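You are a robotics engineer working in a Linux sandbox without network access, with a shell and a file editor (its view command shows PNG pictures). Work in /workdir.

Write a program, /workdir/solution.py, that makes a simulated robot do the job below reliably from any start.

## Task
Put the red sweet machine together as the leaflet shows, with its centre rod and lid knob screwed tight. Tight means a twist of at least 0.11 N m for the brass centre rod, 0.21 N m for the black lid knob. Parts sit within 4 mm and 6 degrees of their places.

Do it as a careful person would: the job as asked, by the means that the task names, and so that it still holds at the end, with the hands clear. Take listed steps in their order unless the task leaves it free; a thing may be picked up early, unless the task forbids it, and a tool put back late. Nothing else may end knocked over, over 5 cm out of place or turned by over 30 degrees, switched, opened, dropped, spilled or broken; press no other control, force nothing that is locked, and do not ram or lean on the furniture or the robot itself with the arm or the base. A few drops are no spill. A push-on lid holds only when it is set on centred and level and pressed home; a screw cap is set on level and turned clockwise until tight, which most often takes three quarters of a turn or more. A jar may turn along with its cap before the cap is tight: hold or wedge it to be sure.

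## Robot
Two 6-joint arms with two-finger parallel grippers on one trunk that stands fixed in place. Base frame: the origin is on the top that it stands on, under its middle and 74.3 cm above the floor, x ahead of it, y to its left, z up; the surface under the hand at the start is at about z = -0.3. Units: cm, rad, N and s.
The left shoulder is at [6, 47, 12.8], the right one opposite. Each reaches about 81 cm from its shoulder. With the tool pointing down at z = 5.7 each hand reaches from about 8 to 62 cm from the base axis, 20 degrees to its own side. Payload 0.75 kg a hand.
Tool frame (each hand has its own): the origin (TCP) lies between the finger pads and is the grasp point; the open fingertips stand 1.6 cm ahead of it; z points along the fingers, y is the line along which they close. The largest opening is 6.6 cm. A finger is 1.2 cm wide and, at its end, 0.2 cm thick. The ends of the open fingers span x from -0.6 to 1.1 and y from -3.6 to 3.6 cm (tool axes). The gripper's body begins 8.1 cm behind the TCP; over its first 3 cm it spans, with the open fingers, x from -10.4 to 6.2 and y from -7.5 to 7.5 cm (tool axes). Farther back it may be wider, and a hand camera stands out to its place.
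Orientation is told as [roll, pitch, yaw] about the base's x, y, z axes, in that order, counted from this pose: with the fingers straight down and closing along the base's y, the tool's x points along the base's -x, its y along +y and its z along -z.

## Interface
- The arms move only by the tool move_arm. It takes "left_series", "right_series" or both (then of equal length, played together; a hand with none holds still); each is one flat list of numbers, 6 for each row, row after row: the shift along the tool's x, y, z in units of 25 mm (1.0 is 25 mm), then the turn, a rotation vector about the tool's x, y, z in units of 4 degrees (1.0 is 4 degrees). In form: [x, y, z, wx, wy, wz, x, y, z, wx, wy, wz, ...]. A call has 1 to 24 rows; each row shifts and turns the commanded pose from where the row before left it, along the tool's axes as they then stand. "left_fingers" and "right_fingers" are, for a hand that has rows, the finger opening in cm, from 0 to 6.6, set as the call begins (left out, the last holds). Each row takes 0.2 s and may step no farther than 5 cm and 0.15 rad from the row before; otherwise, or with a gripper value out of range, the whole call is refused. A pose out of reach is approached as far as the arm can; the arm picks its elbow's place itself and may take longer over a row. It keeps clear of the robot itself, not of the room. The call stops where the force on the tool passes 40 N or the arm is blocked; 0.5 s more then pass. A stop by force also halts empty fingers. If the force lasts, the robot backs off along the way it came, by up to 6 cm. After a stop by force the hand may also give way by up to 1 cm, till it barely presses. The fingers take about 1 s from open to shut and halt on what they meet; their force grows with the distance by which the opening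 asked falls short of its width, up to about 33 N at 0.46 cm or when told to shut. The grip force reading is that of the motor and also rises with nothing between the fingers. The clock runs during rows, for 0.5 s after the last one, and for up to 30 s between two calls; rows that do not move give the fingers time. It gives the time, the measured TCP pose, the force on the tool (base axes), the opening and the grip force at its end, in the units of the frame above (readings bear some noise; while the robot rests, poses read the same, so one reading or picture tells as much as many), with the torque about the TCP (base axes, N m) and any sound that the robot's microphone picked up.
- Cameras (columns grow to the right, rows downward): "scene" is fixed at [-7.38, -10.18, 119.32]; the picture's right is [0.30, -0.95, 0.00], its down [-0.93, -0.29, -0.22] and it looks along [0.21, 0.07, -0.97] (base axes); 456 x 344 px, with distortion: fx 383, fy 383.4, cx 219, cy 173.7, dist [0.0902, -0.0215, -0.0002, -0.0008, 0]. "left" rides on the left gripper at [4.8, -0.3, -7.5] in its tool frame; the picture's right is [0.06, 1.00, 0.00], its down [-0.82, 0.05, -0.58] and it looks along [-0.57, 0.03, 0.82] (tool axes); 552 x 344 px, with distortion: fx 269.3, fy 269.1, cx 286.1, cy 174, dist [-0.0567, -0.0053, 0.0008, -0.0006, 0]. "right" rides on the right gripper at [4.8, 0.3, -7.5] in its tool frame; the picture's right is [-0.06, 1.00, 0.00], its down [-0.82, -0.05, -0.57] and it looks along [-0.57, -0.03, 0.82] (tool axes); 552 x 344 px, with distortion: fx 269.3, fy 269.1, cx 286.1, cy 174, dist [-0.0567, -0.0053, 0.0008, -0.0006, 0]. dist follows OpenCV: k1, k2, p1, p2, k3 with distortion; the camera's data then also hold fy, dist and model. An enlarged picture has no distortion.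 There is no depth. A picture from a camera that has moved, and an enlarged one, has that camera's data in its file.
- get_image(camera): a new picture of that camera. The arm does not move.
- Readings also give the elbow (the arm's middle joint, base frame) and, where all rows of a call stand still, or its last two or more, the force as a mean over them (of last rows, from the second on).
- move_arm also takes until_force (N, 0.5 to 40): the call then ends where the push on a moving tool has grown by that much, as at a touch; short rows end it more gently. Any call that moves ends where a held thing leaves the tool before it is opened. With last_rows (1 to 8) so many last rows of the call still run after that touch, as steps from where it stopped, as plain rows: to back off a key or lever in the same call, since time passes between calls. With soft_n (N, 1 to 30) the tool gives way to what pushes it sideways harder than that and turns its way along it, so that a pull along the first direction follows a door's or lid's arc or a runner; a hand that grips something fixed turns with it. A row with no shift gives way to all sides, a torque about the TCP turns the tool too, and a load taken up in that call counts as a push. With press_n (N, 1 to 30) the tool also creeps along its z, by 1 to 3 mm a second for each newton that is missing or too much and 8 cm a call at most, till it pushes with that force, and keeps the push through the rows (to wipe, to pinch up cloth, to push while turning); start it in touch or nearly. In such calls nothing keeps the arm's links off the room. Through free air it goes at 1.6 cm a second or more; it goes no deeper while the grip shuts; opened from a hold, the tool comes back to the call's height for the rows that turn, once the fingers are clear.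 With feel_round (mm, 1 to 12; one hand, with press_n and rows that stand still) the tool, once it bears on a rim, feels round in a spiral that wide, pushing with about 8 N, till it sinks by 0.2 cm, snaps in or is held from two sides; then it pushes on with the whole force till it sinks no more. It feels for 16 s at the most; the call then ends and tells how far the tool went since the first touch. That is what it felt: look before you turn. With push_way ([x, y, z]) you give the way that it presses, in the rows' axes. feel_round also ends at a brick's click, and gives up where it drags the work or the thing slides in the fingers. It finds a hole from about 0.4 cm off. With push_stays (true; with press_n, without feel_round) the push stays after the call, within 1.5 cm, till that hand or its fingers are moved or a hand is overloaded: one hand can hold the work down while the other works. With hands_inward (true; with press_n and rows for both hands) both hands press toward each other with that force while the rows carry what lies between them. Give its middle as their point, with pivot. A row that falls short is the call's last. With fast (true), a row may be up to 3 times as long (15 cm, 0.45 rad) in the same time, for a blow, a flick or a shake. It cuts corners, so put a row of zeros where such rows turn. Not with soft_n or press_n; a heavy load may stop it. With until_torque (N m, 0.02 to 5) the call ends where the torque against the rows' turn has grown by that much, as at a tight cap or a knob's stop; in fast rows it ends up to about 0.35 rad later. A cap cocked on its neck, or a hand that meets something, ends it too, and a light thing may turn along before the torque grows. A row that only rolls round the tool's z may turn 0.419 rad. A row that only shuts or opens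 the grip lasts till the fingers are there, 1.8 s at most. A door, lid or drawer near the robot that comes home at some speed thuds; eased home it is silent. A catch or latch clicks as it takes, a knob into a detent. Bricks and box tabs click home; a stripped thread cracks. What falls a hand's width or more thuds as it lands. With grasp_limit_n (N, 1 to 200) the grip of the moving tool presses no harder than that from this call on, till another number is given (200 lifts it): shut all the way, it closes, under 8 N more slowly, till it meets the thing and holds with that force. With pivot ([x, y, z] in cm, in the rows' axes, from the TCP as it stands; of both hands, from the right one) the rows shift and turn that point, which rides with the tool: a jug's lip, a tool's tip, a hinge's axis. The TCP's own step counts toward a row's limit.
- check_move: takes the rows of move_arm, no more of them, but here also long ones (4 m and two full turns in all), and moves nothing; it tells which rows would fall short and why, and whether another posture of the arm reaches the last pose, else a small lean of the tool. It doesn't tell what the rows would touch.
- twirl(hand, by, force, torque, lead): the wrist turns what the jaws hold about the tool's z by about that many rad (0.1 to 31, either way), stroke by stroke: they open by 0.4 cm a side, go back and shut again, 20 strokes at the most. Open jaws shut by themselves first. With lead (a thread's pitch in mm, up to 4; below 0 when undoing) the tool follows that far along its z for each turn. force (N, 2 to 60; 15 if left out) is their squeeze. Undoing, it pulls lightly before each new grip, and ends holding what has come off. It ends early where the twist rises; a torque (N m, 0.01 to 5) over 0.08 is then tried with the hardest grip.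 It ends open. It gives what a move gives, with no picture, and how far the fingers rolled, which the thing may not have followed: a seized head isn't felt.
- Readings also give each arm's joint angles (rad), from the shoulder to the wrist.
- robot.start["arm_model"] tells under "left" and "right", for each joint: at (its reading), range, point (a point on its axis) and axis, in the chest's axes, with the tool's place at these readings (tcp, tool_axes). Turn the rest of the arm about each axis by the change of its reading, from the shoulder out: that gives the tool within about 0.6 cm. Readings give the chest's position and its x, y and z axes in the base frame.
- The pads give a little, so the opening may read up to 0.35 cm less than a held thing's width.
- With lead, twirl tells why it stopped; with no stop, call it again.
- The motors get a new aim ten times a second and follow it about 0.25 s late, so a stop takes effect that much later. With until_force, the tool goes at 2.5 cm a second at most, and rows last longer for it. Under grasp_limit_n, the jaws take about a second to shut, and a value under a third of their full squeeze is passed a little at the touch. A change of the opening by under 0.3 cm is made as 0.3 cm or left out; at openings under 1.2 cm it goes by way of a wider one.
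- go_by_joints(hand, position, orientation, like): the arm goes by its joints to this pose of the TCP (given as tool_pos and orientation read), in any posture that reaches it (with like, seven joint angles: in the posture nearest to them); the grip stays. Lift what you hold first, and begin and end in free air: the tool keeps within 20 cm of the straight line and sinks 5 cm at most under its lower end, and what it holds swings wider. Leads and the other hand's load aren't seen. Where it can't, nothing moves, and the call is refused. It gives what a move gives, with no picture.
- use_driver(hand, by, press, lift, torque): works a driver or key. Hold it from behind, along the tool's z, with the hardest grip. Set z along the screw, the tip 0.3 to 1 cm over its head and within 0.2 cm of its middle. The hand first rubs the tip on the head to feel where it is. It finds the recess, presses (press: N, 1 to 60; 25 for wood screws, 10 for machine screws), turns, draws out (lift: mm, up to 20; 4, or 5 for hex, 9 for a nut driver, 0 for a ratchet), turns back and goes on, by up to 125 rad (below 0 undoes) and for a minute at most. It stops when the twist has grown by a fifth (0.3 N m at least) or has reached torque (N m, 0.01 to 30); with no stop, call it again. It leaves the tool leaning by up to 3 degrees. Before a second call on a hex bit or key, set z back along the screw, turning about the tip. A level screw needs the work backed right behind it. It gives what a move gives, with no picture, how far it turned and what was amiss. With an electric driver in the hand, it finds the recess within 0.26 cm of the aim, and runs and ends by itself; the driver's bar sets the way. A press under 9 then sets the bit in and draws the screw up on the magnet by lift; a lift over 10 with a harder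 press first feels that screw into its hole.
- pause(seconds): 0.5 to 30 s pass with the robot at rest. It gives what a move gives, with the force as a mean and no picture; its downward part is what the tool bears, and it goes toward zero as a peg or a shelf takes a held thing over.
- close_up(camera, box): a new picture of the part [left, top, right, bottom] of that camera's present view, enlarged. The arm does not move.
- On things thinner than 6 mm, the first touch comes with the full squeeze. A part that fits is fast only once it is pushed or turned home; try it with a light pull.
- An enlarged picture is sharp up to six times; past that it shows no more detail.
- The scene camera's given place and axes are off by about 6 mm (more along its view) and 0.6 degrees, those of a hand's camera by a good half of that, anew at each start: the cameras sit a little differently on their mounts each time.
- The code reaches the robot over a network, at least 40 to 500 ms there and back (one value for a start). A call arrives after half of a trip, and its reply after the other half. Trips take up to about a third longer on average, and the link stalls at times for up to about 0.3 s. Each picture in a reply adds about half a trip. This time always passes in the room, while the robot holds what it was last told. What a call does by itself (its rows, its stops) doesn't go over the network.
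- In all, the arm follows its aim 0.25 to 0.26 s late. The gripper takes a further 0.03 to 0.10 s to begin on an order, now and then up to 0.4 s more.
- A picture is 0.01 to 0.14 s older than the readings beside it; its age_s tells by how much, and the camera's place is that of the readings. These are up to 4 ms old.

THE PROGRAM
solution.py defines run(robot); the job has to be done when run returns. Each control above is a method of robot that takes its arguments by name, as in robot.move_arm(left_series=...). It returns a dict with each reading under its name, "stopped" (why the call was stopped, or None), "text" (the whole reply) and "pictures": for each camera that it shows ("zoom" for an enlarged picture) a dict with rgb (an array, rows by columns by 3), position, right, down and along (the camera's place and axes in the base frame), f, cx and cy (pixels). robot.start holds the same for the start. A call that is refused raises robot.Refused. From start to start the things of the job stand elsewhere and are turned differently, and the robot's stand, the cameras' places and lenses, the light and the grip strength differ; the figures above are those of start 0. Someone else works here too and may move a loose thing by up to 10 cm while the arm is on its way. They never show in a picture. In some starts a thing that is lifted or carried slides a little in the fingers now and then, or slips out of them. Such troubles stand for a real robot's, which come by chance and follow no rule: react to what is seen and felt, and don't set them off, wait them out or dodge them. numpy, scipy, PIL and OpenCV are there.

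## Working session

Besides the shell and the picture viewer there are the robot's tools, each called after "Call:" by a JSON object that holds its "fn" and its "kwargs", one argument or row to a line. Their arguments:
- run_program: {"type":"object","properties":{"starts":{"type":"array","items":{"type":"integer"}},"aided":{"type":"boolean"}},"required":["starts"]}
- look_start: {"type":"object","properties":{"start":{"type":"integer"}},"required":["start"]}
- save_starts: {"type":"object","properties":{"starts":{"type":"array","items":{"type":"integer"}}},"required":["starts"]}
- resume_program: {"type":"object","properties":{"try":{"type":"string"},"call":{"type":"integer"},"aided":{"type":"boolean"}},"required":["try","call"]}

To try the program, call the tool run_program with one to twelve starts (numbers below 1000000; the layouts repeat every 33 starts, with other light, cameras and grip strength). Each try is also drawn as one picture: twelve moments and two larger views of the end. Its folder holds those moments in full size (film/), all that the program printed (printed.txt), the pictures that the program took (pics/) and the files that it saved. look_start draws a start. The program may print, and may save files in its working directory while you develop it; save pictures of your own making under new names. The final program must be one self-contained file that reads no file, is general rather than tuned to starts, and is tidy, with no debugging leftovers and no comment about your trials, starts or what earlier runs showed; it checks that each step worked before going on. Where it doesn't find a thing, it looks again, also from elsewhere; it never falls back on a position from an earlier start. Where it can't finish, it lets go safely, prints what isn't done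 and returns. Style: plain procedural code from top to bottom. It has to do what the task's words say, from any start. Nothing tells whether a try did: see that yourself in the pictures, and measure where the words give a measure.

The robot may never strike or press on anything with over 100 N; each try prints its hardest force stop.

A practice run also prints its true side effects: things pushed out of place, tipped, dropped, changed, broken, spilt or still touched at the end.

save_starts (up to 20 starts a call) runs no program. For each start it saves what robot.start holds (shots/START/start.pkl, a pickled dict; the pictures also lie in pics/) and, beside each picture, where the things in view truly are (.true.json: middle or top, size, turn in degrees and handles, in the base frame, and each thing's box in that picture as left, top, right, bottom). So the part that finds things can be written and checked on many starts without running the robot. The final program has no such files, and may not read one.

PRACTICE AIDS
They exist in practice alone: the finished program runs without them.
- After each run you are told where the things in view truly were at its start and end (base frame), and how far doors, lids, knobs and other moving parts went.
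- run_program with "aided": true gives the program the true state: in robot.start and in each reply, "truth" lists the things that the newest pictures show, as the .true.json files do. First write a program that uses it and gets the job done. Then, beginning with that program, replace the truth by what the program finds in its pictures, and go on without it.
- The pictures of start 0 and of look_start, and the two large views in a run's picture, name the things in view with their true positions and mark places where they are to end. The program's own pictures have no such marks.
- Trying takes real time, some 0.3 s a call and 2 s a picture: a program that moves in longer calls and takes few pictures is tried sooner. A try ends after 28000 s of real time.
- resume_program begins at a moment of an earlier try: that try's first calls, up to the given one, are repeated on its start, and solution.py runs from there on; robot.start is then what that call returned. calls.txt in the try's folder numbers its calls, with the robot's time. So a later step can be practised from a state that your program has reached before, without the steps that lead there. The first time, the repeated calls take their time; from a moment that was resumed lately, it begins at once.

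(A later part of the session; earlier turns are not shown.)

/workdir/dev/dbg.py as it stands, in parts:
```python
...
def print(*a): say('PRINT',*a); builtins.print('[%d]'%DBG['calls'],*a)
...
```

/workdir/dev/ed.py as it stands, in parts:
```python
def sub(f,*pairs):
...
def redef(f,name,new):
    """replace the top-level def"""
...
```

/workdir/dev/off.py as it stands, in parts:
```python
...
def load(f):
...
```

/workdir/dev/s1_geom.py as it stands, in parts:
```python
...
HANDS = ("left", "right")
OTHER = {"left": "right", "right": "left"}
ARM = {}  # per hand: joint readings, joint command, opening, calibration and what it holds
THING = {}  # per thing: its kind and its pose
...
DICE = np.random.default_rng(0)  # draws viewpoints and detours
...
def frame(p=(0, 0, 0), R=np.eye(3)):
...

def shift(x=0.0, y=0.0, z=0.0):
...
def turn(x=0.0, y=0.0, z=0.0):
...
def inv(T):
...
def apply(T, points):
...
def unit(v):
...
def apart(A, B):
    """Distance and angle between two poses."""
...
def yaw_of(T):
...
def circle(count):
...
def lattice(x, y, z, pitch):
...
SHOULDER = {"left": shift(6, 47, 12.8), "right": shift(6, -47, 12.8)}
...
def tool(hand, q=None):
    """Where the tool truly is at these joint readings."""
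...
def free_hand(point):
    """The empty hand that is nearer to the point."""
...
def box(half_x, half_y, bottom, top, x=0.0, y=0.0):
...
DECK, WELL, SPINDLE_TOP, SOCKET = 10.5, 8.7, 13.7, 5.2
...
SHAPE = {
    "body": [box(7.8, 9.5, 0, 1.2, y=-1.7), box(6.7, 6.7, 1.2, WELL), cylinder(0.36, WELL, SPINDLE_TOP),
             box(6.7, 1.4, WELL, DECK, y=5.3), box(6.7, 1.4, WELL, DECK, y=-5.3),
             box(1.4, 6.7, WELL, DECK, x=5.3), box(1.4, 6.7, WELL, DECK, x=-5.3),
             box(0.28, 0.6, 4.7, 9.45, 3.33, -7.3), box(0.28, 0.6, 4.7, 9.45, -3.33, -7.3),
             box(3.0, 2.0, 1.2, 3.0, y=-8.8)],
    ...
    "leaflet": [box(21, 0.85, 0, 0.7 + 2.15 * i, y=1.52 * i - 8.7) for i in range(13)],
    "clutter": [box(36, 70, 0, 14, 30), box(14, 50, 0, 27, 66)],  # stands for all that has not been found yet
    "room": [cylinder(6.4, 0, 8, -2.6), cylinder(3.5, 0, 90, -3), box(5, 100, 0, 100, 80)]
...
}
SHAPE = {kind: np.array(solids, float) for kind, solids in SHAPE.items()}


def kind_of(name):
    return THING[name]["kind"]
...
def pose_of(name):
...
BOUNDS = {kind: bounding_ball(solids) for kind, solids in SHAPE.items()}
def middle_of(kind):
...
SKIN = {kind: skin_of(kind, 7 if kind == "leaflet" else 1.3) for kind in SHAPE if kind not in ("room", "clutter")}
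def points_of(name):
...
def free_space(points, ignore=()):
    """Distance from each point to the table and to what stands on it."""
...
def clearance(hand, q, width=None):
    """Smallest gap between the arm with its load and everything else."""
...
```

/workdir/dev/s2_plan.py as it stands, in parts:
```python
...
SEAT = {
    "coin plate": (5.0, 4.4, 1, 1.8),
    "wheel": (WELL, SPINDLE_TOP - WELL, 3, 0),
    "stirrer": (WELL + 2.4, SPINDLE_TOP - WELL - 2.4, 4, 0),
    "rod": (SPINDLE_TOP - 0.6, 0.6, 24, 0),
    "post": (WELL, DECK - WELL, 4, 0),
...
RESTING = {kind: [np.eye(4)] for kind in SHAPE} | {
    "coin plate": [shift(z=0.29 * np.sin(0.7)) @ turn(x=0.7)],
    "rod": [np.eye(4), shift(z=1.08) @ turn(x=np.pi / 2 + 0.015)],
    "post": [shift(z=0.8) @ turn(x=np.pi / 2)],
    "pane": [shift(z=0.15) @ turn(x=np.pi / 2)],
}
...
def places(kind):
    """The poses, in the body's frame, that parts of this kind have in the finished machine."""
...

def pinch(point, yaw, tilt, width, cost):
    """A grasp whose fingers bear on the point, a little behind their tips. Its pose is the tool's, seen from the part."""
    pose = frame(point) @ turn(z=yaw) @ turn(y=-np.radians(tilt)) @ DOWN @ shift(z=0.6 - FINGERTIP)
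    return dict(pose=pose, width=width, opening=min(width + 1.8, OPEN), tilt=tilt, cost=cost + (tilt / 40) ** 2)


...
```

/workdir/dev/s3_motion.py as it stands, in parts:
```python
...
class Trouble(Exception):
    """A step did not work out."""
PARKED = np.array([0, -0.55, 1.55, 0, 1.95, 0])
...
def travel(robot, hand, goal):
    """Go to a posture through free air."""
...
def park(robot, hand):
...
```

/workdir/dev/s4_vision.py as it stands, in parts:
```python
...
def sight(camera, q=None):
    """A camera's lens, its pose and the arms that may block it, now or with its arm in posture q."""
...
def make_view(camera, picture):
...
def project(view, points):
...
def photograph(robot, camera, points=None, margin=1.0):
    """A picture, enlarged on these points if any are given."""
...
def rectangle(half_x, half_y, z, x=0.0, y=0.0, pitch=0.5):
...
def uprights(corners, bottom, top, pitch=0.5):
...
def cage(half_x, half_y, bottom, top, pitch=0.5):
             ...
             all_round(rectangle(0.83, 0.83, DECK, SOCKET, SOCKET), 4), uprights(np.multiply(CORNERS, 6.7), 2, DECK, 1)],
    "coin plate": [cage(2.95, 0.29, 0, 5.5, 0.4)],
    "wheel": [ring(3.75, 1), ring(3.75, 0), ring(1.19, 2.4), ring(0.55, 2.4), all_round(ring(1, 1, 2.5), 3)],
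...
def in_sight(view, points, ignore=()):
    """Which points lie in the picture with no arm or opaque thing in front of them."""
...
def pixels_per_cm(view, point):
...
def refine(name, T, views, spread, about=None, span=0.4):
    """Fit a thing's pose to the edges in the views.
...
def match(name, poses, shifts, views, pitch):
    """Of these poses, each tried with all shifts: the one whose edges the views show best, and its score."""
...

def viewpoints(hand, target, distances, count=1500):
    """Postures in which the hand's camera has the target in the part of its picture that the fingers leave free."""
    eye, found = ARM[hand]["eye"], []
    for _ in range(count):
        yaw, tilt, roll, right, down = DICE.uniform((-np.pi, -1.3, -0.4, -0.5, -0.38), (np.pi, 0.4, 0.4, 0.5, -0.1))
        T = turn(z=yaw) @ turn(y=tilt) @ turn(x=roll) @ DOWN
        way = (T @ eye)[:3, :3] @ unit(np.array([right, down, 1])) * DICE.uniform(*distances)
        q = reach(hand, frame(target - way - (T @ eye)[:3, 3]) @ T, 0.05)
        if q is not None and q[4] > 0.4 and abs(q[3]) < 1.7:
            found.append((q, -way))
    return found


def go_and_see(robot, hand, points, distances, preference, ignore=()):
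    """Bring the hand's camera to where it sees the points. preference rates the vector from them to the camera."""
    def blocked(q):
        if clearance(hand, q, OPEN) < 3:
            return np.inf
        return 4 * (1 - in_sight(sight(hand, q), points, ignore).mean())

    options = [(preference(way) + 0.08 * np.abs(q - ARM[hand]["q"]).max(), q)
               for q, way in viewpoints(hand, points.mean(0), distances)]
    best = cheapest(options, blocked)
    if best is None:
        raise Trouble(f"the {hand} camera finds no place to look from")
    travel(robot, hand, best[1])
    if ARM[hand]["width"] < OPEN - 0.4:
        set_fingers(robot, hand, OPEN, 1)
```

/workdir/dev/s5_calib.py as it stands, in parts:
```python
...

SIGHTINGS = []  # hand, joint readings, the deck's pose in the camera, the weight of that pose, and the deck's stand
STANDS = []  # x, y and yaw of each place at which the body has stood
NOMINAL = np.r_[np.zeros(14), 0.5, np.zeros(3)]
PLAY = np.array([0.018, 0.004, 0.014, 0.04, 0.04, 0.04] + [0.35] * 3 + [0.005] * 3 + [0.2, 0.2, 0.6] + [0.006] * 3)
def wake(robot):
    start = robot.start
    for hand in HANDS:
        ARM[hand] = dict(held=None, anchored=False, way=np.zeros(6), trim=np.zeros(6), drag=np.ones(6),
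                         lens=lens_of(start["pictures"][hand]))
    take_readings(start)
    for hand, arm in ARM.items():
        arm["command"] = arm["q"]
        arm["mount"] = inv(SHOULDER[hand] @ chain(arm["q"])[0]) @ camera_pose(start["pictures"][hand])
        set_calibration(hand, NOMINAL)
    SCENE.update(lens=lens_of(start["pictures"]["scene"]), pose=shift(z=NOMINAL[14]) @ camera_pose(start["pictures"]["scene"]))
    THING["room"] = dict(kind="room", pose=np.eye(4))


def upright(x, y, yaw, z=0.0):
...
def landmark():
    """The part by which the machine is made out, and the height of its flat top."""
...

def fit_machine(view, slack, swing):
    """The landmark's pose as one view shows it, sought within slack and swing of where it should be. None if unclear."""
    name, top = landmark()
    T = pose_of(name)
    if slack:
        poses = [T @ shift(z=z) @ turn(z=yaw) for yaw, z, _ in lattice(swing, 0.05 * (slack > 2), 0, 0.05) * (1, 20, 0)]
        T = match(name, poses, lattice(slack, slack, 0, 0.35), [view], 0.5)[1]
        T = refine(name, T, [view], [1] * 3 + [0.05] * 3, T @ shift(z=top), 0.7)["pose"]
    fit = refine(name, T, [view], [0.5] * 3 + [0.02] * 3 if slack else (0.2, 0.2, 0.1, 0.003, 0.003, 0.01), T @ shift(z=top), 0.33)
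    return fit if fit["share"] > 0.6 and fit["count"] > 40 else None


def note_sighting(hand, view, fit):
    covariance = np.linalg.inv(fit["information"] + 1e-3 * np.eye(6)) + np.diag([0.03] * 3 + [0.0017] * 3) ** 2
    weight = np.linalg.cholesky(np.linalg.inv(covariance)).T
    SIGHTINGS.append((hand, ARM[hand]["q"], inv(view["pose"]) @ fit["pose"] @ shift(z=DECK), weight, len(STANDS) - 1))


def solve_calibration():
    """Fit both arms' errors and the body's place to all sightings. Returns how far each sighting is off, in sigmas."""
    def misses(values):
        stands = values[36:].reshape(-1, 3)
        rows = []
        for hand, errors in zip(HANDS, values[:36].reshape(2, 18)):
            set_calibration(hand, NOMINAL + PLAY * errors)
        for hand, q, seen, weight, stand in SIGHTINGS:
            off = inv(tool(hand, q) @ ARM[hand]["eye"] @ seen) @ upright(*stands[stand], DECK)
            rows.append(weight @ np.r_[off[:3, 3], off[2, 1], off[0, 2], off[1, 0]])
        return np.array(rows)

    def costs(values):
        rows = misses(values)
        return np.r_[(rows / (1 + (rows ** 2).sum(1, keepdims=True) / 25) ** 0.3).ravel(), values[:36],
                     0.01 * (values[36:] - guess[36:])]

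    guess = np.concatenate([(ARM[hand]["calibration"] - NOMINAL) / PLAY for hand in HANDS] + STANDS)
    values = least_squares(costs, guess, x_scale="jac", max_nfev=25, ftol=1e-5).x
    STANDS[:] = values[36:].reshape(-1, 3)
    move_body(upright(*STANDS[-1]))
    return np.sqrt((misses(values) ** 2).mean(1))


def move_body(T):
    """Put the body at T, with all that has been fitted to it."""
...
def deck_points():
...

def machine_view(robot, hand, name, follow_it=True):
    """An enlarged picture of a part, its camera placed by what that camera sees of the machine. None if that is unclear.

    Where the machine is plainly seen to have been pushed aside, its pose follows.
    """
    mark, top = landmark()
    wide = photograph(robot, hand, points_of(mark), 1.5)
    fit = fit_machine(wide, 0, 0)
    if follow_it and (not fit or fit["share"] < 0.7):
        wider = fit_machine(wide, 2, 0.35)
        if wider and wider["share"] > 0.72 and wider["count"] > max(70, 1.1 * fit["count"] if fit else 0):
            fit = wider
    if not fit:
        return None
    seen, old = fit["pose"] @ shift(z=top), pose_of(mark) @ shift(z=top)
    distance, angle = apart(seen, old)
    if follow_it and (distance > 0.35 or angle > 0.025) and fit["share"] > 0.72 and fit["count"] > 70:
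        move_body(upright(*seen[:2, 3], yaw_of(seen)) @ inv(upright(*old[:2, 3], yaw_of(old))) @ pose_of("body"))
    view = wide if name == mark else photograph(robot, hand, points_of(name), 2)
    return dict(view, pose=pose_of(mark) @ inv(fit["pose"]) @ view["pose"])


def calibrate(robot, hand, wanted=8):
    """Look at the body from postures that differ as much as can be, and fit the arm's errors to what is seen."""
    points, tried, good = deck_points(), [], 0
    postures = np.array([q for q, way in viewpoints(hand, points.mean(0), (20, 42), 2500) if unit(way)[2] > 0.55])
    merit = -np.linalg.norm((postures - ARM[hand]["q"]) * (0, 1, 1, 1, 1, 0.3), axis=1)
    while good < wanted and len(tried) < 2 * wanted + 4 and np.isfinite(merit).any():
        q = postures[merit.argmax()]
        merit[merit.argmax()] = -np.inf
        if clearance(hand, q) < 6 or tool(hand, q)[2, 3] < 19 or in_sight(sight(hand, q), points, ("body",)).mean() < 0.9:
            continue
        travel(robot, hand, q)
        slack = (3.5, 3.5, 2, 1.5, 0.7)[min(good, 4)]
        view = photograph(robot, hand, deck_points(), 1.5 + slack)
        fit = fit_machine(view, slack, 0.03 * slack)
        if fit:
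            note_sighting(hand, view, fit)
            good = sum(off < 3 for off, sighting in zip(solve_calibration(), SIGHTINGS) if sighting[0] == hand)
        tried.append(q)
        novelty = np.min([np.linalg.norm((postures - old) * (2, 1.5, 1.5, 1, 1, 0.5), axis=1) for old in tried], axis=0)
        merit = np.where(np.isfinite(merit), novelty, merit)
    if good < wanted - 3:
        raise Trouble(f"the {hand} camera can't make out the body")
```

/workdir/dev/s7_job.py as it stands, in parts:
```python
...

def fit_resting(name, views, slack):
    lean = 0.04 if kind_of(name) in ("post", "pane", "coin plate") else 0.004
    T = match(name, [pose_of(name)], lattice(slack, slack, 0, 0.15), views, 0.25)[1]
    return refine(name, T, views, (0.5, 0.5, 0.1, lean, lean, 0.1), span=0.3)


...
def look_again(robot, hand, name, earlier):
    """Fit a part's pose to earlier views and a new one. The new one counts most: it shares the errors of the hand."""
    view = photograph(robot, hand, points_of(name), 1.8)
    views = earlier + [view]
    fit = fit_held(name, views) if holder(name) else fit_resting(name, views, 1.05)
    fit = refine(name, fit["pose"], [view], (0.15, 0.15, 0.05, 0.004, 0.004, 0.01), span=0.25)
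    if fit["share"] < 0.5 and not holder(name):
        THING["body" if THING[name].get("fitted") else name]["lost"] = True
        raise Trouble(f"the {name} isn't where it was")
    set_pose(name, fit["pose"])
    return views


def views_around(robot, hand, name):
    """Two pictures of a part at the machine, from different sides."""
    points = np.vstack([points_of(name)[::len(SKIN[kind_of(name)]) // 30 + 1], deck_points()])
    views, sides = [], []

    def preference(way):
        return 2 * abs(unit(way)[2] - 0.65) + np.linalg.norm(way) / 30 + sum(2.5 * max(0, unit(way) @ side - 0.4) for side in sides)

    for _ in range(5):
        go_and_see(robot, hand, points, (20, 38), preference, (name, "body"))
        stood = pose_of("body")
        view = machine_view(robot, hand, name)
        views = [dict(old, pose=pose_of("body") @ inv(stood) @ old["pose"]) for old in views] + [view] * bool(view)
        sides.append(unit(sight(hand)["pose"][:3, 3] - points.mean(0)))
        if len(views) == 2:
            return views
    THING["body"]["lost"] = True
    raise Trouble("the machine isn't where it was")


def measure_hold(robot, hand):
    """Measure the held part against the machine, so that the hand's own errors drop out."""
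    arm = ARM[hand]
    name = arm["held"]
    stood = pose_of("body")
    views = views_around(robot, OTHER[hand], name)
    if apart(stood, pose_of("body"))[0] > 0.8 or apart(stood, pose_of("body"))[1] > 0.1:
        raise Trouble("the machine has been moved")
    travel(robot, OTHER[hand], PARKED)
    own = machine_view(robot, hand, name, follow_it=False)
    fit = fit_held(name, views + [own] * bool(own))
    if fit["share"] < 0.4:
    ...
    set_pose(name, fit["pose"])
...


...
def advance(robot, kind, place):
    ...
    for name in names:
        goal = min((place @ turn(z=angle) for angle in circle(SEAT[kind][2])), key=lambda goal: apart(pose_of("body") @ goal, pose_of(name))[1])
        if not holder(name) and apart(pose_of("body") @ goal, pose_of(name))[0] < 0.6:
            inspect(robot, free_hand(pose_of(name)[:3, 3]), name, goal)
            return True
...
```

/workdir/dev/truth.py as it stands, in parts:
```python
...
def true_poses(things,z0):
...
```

```bash
cd /workdir/dev && cat > s6_find.py <<'E'
# ---------------------------------------------------------------- finding things on the table

TABLE = (np.array([26, -4, 0]), 32, 56)  # an area: its middle and half sizes
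RACKS = {"post": [shift(x, y, 0.6) for x in (-3.5, 3.5) for y in (-7.2, -0.5, 0.5, 7.2)],  # seats, for either turn of the rack
         "pane": [shift(0, y, 0.6) for y in (-7.7, -2.7, 2.7, 7.7)]}
LARGEST_FIRST = ("leaflet", "post rack", "post", "pane rack", "pane", "lid", "wheel", "rod", "coin plate", "stirrer", "knob")


def survey(robot, area, count):
    """Pictures from high above, count from each free hand, that show an area from several sides."""
    spots = lattice(*area[1:], 0, 3) + area[0] + (0, 0, 1)
    views, need = [], np.ones(len(spots))

    def shown(view):
        way = view["pose"][:3, 3] - spots
        return in_sight(view, spots) * np.clip((70 - np.linalg.norm(way, axis=1)) / 30, 0, 1) * (unit(way)[:, 2] > 0.5)

    def gain(option):
        _, view, share = option
        own_side = np.clip(0.6 + spots[:, 1] / SHOULDER[view["camera"]][1, 3], 0.2, 1)
        return share @ (need * own_side) * min([1] + [apart(view["pose"], old["pose"])[0] / 15 for old in views])

    for hand in [hand for hand in HANDS if not ARM[hand]["held"]]:
        park(robot, OTHER[hand])
        postures = [q for spot in DICE.choice(spots, 80) for q, way in viewpoints(hand, spot, (32, 48), 50)
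                    if unit(way)[2] > 0.6 and clearance(hand, q) > 4]
        options = [(q, view, shown(view)) for q in postures for view in [sight(hand, q)]]
        for _ in range(count if options else 0):
            travel(robot, hand, max(options, key=gain)[0])
            views.append(photograph(robot, hand, spots, 5))
            need *= 1 - 0.55 * shown(views[-1])
    return views


def red_heaps(views):
    """The two spots of the table over which the views show the most red, in a bulk like the body's."""
    spots = lattice(*TABLE[1:], 0, 1.5) + TABLE[0]
    bulk = np.array([(4.5 * np.cos(angle), 4.5 * np.sin(angle), z) for angle in circle(5) for z in (2, 6, 10)])
    points = (spots[:, None] + bulk).reshape(-1, 3)
    seen, red = np.zeros((2, len(points)))
    for view in views:
        shown = in_sight(view, points)
        columns, rows = project(view, points[shown]).astype(int).T
        colours = view["tone"][rows, columns]
        red[shown] += np.clip((colours[:, 0] / colours[:, 1:].max(1) - 1.2) / 0.15, 0, 1)
        seen += shown
    score = red.reshape(len(spots), -1).sum(1) / (seen.reshape(len(spots), -1).sum(1) + 8)
    first = spots[score > 0.9 * score.max() - 1e-9]
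    first = first[np.linalg.norm(first - spots[score.argmax()], axis=1) < 6].mean(0)
    return first, spots[np.argmax(score * (np.linalg.norm(spots - first, axis=1) > 15))]


def busy_blocks(views, area):
    """The middles of the 5 cm squares of an area where nearly all views show edges that belong to no known thing."""
    spots = lattice(*area[1:], 0, 1) + area[0] + (0, 0, 0.8)
    seen, busy = np.zeros((2, len(spots)))
    for view in views:
        shown = in_sight(view, spots)
        columns, rows = project(view, spots[shown]).astype(int).T
        rough = np.linalg.norm(cv2.morphologyEx(view["tone"], cv2.MORPH_GRADIENT, np.ones((3, 3))), axis=2)
        plain = np.uint8(rough < max(11, 3 * np.median(np.r_[0, rough[rows, columns]])))
        busy[shown] += cv2.distanceTransform(plain, cv2.DIST_L2, 3)[rows, columns] < 0.9 * pixels_per_cm(view, spots[shown])
        seen += shown
    busy = np.uint8((busy > 0.7 * seen) & (free_space(spots, ("clutter",)) > 0.7))
    cores = cv2.erode(busy.reshape(2 * area[2] + 1, -1), np.ones((3, 3)), borderValue=0).ravel() > 0
    return 5 * np.unique(np.round(spots[cores] / 5), axis=0)


def radius_of(kind, T):
    """How far a shape at pose T reaches out sideways from its middle."""
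    return np.linalg.norm((apply(T, SKIN[kind]) - apply(T, middle_of(kind)))[:, :2], axis=1).max()


def stances(kind, rest, pitch):
    """A resting pose, centred on the origin and turned in steps that shift its rim by pitch."""
    step = pitch / radius_of(kind, rest)
    alike = 1 if rest[2, 2] < 0.99 else SEAT[kind][2] if kind in SEAT else 2
    yaws = np.arange(-0.6, 0.6, step) - np.pi / 2 if kind == "leaflet" else np.arange(0, 2 * np.pi / alike, step)
    return [turn(z=yaw) @ frame(apply(rest, middle_of(kind)) * (-1, -1, 0)) @ rest for yaw in yaws]


def table_guesses(name, views, area, rests):
    """(score, pose) of the best match in each part of the area that may hold the thing."""
    kind, found = kind_of(name), []
    pitch = 1.0 if BOUNDS[kind][1] > 8 else 0.5
    poses = [T for rest in rests for T in stances(kind, rest, 1.8 * pitch)]
    for block in lattice(10, 30, 0, 5) + (62, 0, 0) if kind == "leaflet" else busy_blocks(views, area):
        spots = lattice(3, 3, 0, pitch) + block + (0, 0, 1.1)
        spots = spots[free_space(spots, ("clutter",)) > 1]
        if len(spots):
            clearest = sorted(views, key=lambda view: -in_sight(view, spots).sum() * pixels_per_cm(view, block))[:5]
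            found.append(match(name, [frame(block) @ T for T in poses], (spots - block) * (1, 1, 0), clearest, 1.3 * pitch))
    return found


def seat_guesses(name, views, seats):
    """(score, pose) for each of the seats that no like part is known to fill."""
    filled = [pose_of(other) for other, thing in THING.items() if thing["kind"] == kind_of(name) and thing["pose"] is not None]
    return [(match(name, [T], lattice(0.8, 0.8, 0, 0.4), views, 0.7)[0], T) for T in seats
            if all(apart(T, other)[0] > 2 for other in filled)]


def likeliest(kind, found, count):
    """The best of these (score, pose) that lie apart from each other."""
    kept = []
    for score, T in sorted(found, key=lambda guess: -guess[0]):
        if all(np.linalg.norm(apply(T, middle_of(kind)) - apply(other, middle_of(kind))) > 0.9 + 2 * (kind not in RACKS) for _, other in kept):
            kept.append((score, T))
    return kept[:count]


def guesses(name, views, area):
    """The poses at which the views seem to show a thing, the likeliest first."""
    kind, last = kind_of(name), THING[name].get("last")
    rack, content = THING.get(kind + " rack", {}).get("pose"), kind.removesuffix(" rack")
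    found = []
    if last is not None and kind in SEAT:
        found += seat_guesses(name, views, [pose_of("body") @ nearest_goal(kind, place, last) for place in places(kind)])
    if rack is not None:
        found += seat_guesses(name, views, [rack @ seat for seat in RACKS[kind]])
    if last is not None or kind not in RACKS:
        found += table_guesses(name, views, area, RESTING[kind][:1] if last is None else RESTING[kind])
    if content != kind:
        def filling(T):
            scores = [score for score, _ in seat_guesses(content + " 1", views, [T @ seat for seat in RACKS[content]])]
            return sum(sorted(scores)[-4:]) / 4

        found = [(score + filling(T), T) for score, T in likeliest(kind, found, 10)]
    return likeliest(kind, found, 3)


def confirm(robot, name, T):
    """Look closely, from two sides, whether a thing is near the pose T. If so, note where it is."""
    kind = kind_of(name)
    points, middle = apply(T, SKIN[kind]), frame(apply(T, middle_of(kind)))
    hand, views = free_hand(middle[:3, 3]), []
    park(robot, OTHER[hand])
    for _ in range(2):
        go_and_see(robot, hand, points, (22, 36 + BOUNDS[kind][1]), from_new_side(views, points, 0.8))
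        views.append(photograph(robot, hand, points, 2))
    swung = [middle @ turn(z=rim / radius_of(kind, T)) @ inv(middle) @ T for rim in np.linspace(-2.1, 2.1, 15) * (1, 0.2)[kind in RACKS]]
    T = fit_resting(name, swung, views)["pose"]
    fits = [fit_one_view(name, T, view) for view in views]
    if min(fit["share"] for fit in fits) > 0.45 and sum(fit["share"] for fit in fits) > 1.1:
        THING[name].update(pose=T, lost=False)
    return not THING[name]["lost"]


def seek(robot, views, area):
    """Go after each lost thing where the views seem to show it. Returns those that stay lost."""
    lost = [name for name, thing in THING.items() if thing.get("lost")]
    for name in lost:
        if any(confirm(robot, name, T) for _, T in guesses(name, views, area)) and name == "leaflet":
            THING["tall clutter"]["pose"] = None
    return [name for name in lost if THING[name]["lost"]]


def find_machine(robot):
    mark, views = landmark()[0], []
    for slack in (2, 12, 12, 16, 16):
        hand = free_hand(pose_of("body")[:3, 3] + DICE.uniform(-20, 20, 3))
        park(robot, OTHER[hand])
        go_and_see(robot, hand, deck_points(), (24 + slack / 2, 45), from_new_side(views, deck_points(), 0.8), (mark,))
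        views.append(sight(hand))
        if machine_view(robot, hand, mark, slack):
            THING["body"]["lost"] = False
            return
    raise Trouble("the machine can't be found")


def find_lost_things(robot, views=None):
    """Search for lost things: in these views or where they last were, and then all over the table."""
    if THING["body"].get("lost"):
        find_machine(robot)
    for kind in RACKS:
        loose = [thing for thing in THING.values() if thing["kind"] in (kind, kind + " rack") and not thing.get("fitted")]
        if any(thing.get("lost") for thing in loose):
            for thing in loose:
                thing["lost"] = True
    lost, area = [name for name, thing in THING.items() if thing.get("lost")], TABLE
    for name in lost:
        if THING[name]["pose"] is not None:
            area = (np.round(points_of(name).mean(0) * (1, 1, 0)), 20, 20)
            THING[name].update(last=pose_of(name), pose=None)
    THING["clutter"]["pose"] = np.eye(4)
    for _ in range(3):
        if lost:
            lost = seek(robot, views or survey(robot, area, 7 if area is TABLE else 3), area)
            views, area = None, TABLE
    THING["clutter"]["pose"] = None
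    if lost:
        raise Trouble(f"the {lost[0]} can't be found")


def find_body(robot):
    """Find the body by its colour, and calibrate one arm on it. Returns that arm."""
    views = [make_view(camera, picture) for camera, picture in robot.start["pictures"].items()]
    for count in (0, 3, 3):
        for hand in HANDS:
            park(robot, hand)
        views += [photograph(robot, "scene")] + (survey(robot, TABLE, count) if count else [])
        for spot in red_heaps(views):
            THING["body"]["pose"] = frame(spot)
            if calibrate(robot, free_hand(spot)):
                return free_hand(spot)
            THING["body"]["pose"] = None
            SIGHTINGS.clear()
    raise Trouble("the body can't be found")


def get_bearings(robot):
    THING.update({"room": dict(kind="room", pose=np.eye(4)), "body": dict(kind="body", pose=None),
                  "clutter": dict(kind="clutter", pose=np.eye(4)), "tall clutter": dict(kind="clutter", pose=shift(58, 0, 13))})
    if not calibrate(robot, OTHER[find_body(robot)]):
        raise Trouble("one of the cameras can't make out the body")
    views = survey(robot, TABLE, 7)
    find_front(views)
    for kind in LARGEST_FIRST:
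        for name in [f"{kind} {number}" for number in (1, 2, 3, 4)] if kind in RACKS else [kind]:
            THING[name] = dict(kind=kind, pose=None, lost=True)
    find_lost_things(robot, views)


def find_front(views):
    """The deck looks alike from four sides; the base plate, the rails and the tray tell which is the front."""
    turns = [pose_of("body") @ turn(z=angle) for angle in circle(4)]
    THING["body"]["kind"] = "front"
    scores = [match("body", [T], lattice(0.2, 0.2, 0, 0.2), views, 0.6)[0] for T in turns]
    THING["body"].update(kind="body", pose=turns[np.argmax(scores)])
    return scores


E
cat > a.py <<'E'
from ed import *
sub('s1_geom.py','[box(36, 70, 0, 14, 30), box(14, 50, 0, 27, 66)]','[box(36, 70, 0, 14, 30)]','''in SHAPE.items()}


def kind_of''','''in (SHAPE | {"front": SHAPE["body"]}).items()}


def kind_of''')
sub('s2_plan.py','def pinch(point','''def nearest_goal(kind, place, T):
    """Of the alike turns in which a part fills its place, the one nearest to the pose T."""
    return min((place @ turn(z=angle) for angle in circle(SEAT[kind][2])), key=lambda goal: apart(pose_of("body") @ goal, T)[1])


def pinch(point''')
f='s4_vision.py'
sub(f,'''    "coin plate": [cage(''','''    "front": [rectangle(7.8, 9.5, z, y=-1.7, pitch=1) for z in (0, 1.2)]
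             + [rectangle(3, 2, 3, y=-8.8), uprights([(-3.6, -7.9), (3.6, -7.9)], 5, 9.45)],
    "coin plate": [cage(''','''def go_and_see(''','''def from_new_side(views, points, steepness):
    """A preference for near viewpoints of that steepness that see the points from another side than these views do."""
    sides = [unit(view["pose"][:3, 3] - points.mean(0)) for view in views]
    return lambda way: (2 * abs(unit(way)[2] - steepness) + np.linalg.norm(way) / 30
                        + sum(2.5 * max(0, unit(way) @ side - 0.4) for side in sides))


def go_and_see(''','in_sight(sight(hand, q), points, ignore).mean())','in_sight(sight(hand, q), points[::len(points) // 60 + 1], ignore).mean())')
f='s5_calib.py'
sub(f,'''hand, joint readings, the deck's pose in the camera, the weight of that pose, and the deck's stand
STANDS = []  # x, y and yaw of each place at which the body has stood
''','''hand, joint readings, the deck's pose in the camera, and the weight of that pose
''','''    THING["room"] = dict(kind="room", pose=np.eye(4))
''','',', weight, len(STANDS) - 1))',', weight))','''        stands = values[36:].reshape(-1, 3)
''','','seen, weight, stand in','seen, weight in','upright(*stands[stand], DECK)','upright(*values[36:], DECK)',
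'''    guess = np.concatenate([(ARM[hand]["calibration"] - NOMINAL) / PLAY for hand in HANDS] + STANDS)
''','''    stand = (*pose_of("body")[:2, 3], yaw_of(pose_of("body")))
    guess = np.concatenate([(ARM[hand]["calibration"] - NOMINAL) / PLAY for hand in HANDS] + [stand])
''','''    STANDS[:] = values[36:].reshape(-1, 3)
    move_body(upright(*STANDS[-1]))
''','''    move_body(upright(*values[36:]))
''','name, follow_it=True):','name, slack=2):','pushed aside, its pose follows','pushed aside, by slack at most, its pose follows','points_of(mark), 1.5)','points_of(mark), max(1.5, 0.8 * slack))',
'if follow_it and (not fit','if slack and (not fit','fit_machine(wide, 2, 0.35)','fit_machine(wide, slack, 0.4 if slack < 5 else 0.75)','if follow_it and (dist','if slack and (dist')
redef(f,'fit_machine','''
def fit_machine(view, slack, swing):
    """The landmark's pose as one view shows it, sought within slack and swing of where it should be. None if unclear."""
    name, top = landmark()
    T, jump = pose_of(name), np.eye(4)
    if slack:
        pitch = max(0.35, slack / 18)
        poses = [T @ shift(z=z) @ turn(z=yaw) for yaw, z, _ in lattice(swing, 0.05 * (slack > 2), 0, 0.05) * (1, 20, 0)]
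        jump = match(name, poses, lattice(slack, slack, 0, pitch), [view], 1.4 * pitch)[1] @ inv(T)
        view = dict(view, pose=inv(jump) @ view["pose"])  # moving the camera instead keeps the machine's parts together
        T = refine(name, T, [view], [1] * 3 + [0.05] * 3, T @ shift(z=top), 0.7)["pose"]
    fit = refine(name, T, [view], [0.5] * 3 + [0.02] * 3 if slack else (0.2, 0.2, 0.1, 0.003, 0.003, 0.01), T @ shift(z=top), 0.33)
    return dict(fit, pose=jump @ fit["pose"]) if fit["share"] > 0.6 and fit["count"] > 40 else None
''')
redef(f,'calibrate','''
def calibrate(robot, hand, wanted=8):
    """Look at the body from postures that differ as much as can be, and fit the arm's errors to what is seen.

    Returns whether the body was made out often enough.
    """
    def merit(q):
        if not good:
            return unit(sight(hand, q)["pose"][:3, 3] - deck_points().mean(0))[2]
        return min(np.linalg.norm((q - old) * (2, 1.5, 1.5, 1, 1, 0.5)) for old in tried)

    tried, good = [], 0
    park(robot, OTHER[hand])
    while good < wanted and len(tried) < 3 * good + 5:
        slack = (4.5, 4.5, 3, 1.5, 0.7)[min(good, 4)] if SIGHTINGS else 9
        options = viewpoints(hand, deck_points().mean(0), (20 if good else 28, 42), 2500)
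        postures = sorted((q for q, way in options if unit(way)[2] > 0.55), key=merit, reverse=True)
        tried.append(next((q for q in postures if clearance(hand, q) > 4.5
                           and in_sight(sight(hand, q), deck_points(), ("body",)).mean() > 0.9), PARKED))
        travel(robot, hand, tried[-1])
        view = photograph(robot, hand, deck_points(), 1.5 + slack)
        fit = fit_machine(view, slack, 0.03 * slack if SIGHTINGS else np.pi / 4)
        if fit and fit["count"] > 100:
            note_sighting(hand, view, fit)
            good = sum(off < 3 for off, sighting in zip(solve_calibration(), SIGHTINGS) if sighting[0] == hand)
    return good >= wanted - 2
''')
f='s7_job.py'
redef(f,'fit_resting','')
sub('s4_vision.py','def viewpoints(','''def fit_resting(name, poses, views):
    """Fit a thing that rests within a centimetre of one of these poses."""
    lean = 0.04 if kind_of(name) in ("post", "pane", "coin plate") else 0.004
    T = match(name, poses, lattice(1.05, 1.05, 0, 0.15), views, 0.25)[1]
    return refine(name, T, views, (0.5, 0.5, 0.1, lean, lean, 0.1), span=0.3)


def fit_one_view(name, T, view):
    """Let a fitted pose take up the small errors of one view."""
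    return refine(name, T, [view], (0.15, 0.15, 0.05, 0.004, 0.004, 0.01), span=0.25)


def viewpoints(''')
sub(f,'fit_resting(name, views, 1.05)','fit_resting(name, [pose_of(name)], views)','refine(name, fit["pose"], [view], (0.15, 0.15, 0.05, 0.004, 0.004, 0.01), span=0.25)','fit_one_view(name, fit["pose"], view)',
'follow_it=False','slack=0','''        goal = min((place @ turn(z=angle) for angle in circle(SEAT[kind][2])), key=lambda goal: apart(pose_of("body") @ goal, pose_of(name))[1])
''','''        goal = nearest_goal(kind, place, pose_of(name))
''')
redef(f,'views_around','''
def views_around(robot, hand, name):
    """Two pictures of a part at the machine, from different sides."""
    views, tried = [], []
    for _ in range(5):
        points = np.vstack([points_of(name)[::len(SKIN[kind_of(name)]) // 30 + 1], deck_points()])
        go_and_see(robot, hand, points, (20, 38), from_new_side(tried, points, 0.65), (name, "body"))
        tried.append(sight(hand))
        stood = pose_of("body")
        view = machine_view(robot, hand, name)
        views = [dict(old, pose=pose_of("body") @ inv(stood) @ old["pose"]) for old in views] + [view] * bool(view)
        if len(views) == 2:
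            return views
    THING["body"]["lost"] = True
    raise Trouble("the machine isn't where it was")
''')
E
python3 a.py
cat > a.py <<'E'
exec(open('off.py').read())
o=[]
for s in range(33):
    class R: start=pickle.load(open('../shots/%d/start.pkl'%s,'rb'))
    th=max((json.load(open('../shots/%d/pics/000_%s.true.json'%(s,c)))['things'] for c in ('scene','left','right')),key=len)
    THING.clear(); wake(R); THING['room']=dict(kind='room',pose=np.eye(4))
    B=true_poses(th,0)['body'][0]; h=red_heaps([make_view(c,p) for c,p in R.start['pictures'].items()])
    o.append('%d:%.1f'%(s,np.linalg.norm(h[0][:2]-B[:2,3]))+'(z%.0f)'%min(tool(h)[2,3] for h in HANDS))
print(*o); o=[]
for f in sorted(glob.glob('../runs/032*/d*_survey.pkl')):
    _,views,truth,B=load(f); T=pose_of('body'); sc=find_front(views[8:]); del THING['leaflet'],THING['body']
    print(f[12:19],np.linalg.norm(red_heaps(views[:1])[0][:2]-B[:2,3]).round(1),np.array(sc))
E
python3 a.py
cat > f1.py <<'E'
exec(open('off.py').read())
fs=sorted(glob.glob('../runs/032*/d*_survey.pkl'))+[sorted(glob.glob('../runs/030_start%d/d*_survey.pkl'%s))[0] for s in(7,12,23)]
def busy_blocks(*a,old=busy_blocks):
    global nb; b=old(*a); nb=len(b); return b
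nb=0
for f in fs[int(sys.argv[1])::int(sys.argv[2])]:
    _,views,truth,B=load(f); P={k:[pose_of('body')@inv(B)@T for T in v] for k,v in true_poses(truth,0).items()}; views=views[8:]
    o=[]; t0=time.time(); del THING['leaflet']
    for kind in LARGEST_FIRST:
        for name in [f"{kind} {number}" for number in (1, 2, 3, 4)] if kind in RACKS else [kind]: THING[name] = dict(kind=kind, pose=None, lost=True)
    for n in list(THING)[2:]:
        k=kind_of(n); g=guesses(n,views,TABLE); M=frame(middle_of(k))
        d=[min(apart(T@M,Q@M)[0] for Q in P[k]) for s,T in g]; r=next((i for i,x in enumerate(d) if x<(.6 if k in RACKS else 1.3)),-1)
        if k not in RACKS or r: o.append('%s%s b%d %.2f/%.2f'%(k[:4],'' if r==0 else ' RANK%d(%.1f)'%(r,d[0]),nb,g[0][0],(g+[(0,)])[1][0]))
        THING[n]['pose']=P[k].pop(int(np.argmin([apart(g[0][1],Q)[0] for Q in P[k]])))
    print(f.split('start')[1][:2],'|'.join(o),'%.0fs'%(time.time()-t0),flush=True)
E
export OMP_NUM_THREADS=1; (timeout 500 python3 f1.py 0 2 & timeout 500 python3 f1.py 1 2; wait)
```

```text
0:2.0(z25) 1:0.9(z25) 2:0.6(z25) 3:42.0(z28) 4:2.2(z25) 5:2.5(z28) 6:0.1(z25) 7:1.5(z30) 8:1.5(z25) 9:0.4(z32) 10:4.6(z25) 11:2.4(z25) 12:0.6(z25) 13:0.3(z26) 14:0.7(z25) 15:1.6(z25) 16:1.6(z29) 17:1.4(z25) 18:0.9(z33) 19:2.6(z25) 20:2.8(z25) 21:1.9(z25) 22:3.8(z25) 23:2.2(z25) 24:1.4(z25) 25:1.4(z25) 26:2.0(z25) 27:0.7(z23) 28:0.0(z25) 29:2.2(z25) 30:1.7(z25) 31:0.6(z25) 32:4.6(z21)
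start33 1.8 [0.25 0.1  0.11 0.11]
start34 1.6 [0.13 0.06 0.05 0.06]
start35 1.9 [0.22 0.09 0.1  0.09]
start36 4.5 [0.21 0.11 0.11 0.11]
start37 1.5 [0.24 0.12 0.13 0.13]
start38 0.6 [0.17 0.11 0.13 0.11]
start39 1.4 [0.17 0.11 0.08 0.11]
start41 0.9 [0.19 0.08 0.08 0.08]
start42 2.3 [0.19 0.1  0.08 0.08]
start43 1.3 [0.15 0.1  0.08 0.07]
start44 1.1 [0.19 0.1  0.1  0.1 ]
start46 4.7 [0.2  0.12 0.1  0.14]
33 leaf b0 0.24/0.20|post b80 0.41/0.31|pane b65 0.44/0.26|lid b55 0.38/0.14|whee b42 0.37/0.14|rod b36 0.28/0.12|coin b33 0.34/0.16|stir b30 0.36/0.16|knob b27 0.28/0.16 40s
34 leaf b0 0.22/0.16|post b88 0.37/0.25|pane RANK-1(7.3) b74 0.22/0.22|lid b63 0.34/0.13|whee b49 0.37/0.15|rod b42 0.26/0.13|coin b39 0.30/0.15|stir b37 0.30/0.15|knob b33 0.33/0.15 40s
35 leaf b27 0.26/0.21|post b82 0.41/0.26|pane b68 0.34/0.25|lid b54 0.37/0.14|whee b39 0.34/0.15|rod b32 0.30/0.13|coin b31 0.31/0.19|stir b29 0.32/0.13|knob b26 0.32/0.19 36s
36 leaf b33 0.19/0.17|post b82 0.49/0.36|pane b75 0.41/0.24|lid b58 0.34/0.13|whee b50 0.29/0.13|rod b43 0.30/0.11|coin b42 0.37/0.16|stir b38 0.25/0.14|knob b34 0.28/0.12 42s
37 leaf b26 0.21/0.20|post b78 0.47/0.31|pane b63 0.38/0.26|lid b51 0.37/0.15|whee b36 0.36/0.18|rod b29 0.29/0.14|coin b27 0.27/0.18|stir b24 0.25/0.16|knob b22 0.29/0.18 34s
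38 leaf b34 0.17/0.12|post b72 0.45/0.38|pane b57 0.43/0.28|lid b45 0.40/0.14|whee b31 0.27/0.13|rod b26 0.31/0.13|coin b23 0.29/0.15|stir b19 0.33/0.13|knob b16 0.30/0.15 31s
39 leaf b22 0.22/0.18|post b80 0.43/0.31|pane RANK-1(2.7) b64 0.27/0.26|lid b56 0.37/0.15|whee b42 0.33/0.14|rod b36 0.28/0.14|coin b35 0.33/0.16|stir b33 0.32/0.15|knob b30 0.29/0.17 39s
41 leaf b16 0.23/0.19|post b70 0.45/0.35|pane RANK-1(74.1) b59 0.23/0.21|lid b54 0.30/0.14|whee b41 0.32/0.13|rod b37 0.30/0.13|coin b37 0.23/0.17|stir b31 0.25/0.15|knob b28 0.26/0.18 38s
42 leaf b30 0.22/0.20|post b74 0.43/0.31|pane b65 0.40/0.25|lid b48 0.33/0.13|whee b36 0.37/0.14|rod b31 0.26/0.12|coin b30 0.27/0.16|stir b26 0.26/0.17|knob b23 0.27/0.17 35s
43 leaf b28 0.25/0.19|post b87 0.51/0.30|pane b73 0.37/0.27|lid b66 0.41/0.14|whee b52 0.30/0.13|rod b46 0.31/0.12|coin b44 0.39/0.20|stir b42 0.29/0.16|knob b39 0.28/0.14 45s
44 leaf b23 0.21/0.16|post b70 0.41/0.32|post RANK1(1.0) b70 0.18/0.17|pane b58 0.41/0.24|lid b46 0.35/0.13|whee b31 0.27/0.12|rod b27 0.29/0.12|coin b24 0.27/0.22|stir b22 0.30/0.17|knob b21 0.29/0.17 32s
46 leaf b39 0.25/0.22|post b75 0.44/0.28|pane b55 0.38/0.23|lid b46 0.38/0.16|whee b32 0.24/0.12|rod b27 0.33/0.12|coin b25 0.27/0.15|stir b22 0.29/0.12|knob b18 0.31/0.14 35s
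7/ leaf b21 0.23/0.20|post b78 0.47/0.31|pane b68 0.40/0.28|lid b57 0.40/0.15|whee b45 0.31/0.14|rod b38 0.30/0.12|coin b36 0.22/0.18|stir b34 0.25/0.14|knob b31 0.31/0.14 42s
12 leaf b18 0.24/0.16|post RANK-1(30.6) b82 0.29/0.25|pane RANK-1(66.5) b72 0.28/0.28|lid b64 0.30/0.16|whee b50 0.26/0.14|rod b44 0.28/0.15|coin b42 0.32/0.17|stir b38 0.27/0.13|knob b34 0.30/0.16 40s
23 leaf b31 0.21/0.17|post b75 0.48/0.28|pane b61 0.39/0.26|lid b46 0.38/0.15|whee b34 0.31/0.14|rod b28 0.31/0.13|coin b27 0.37/0.16|stir b25 0.27/0.14|knob b22 0.33/0.15 34s
```

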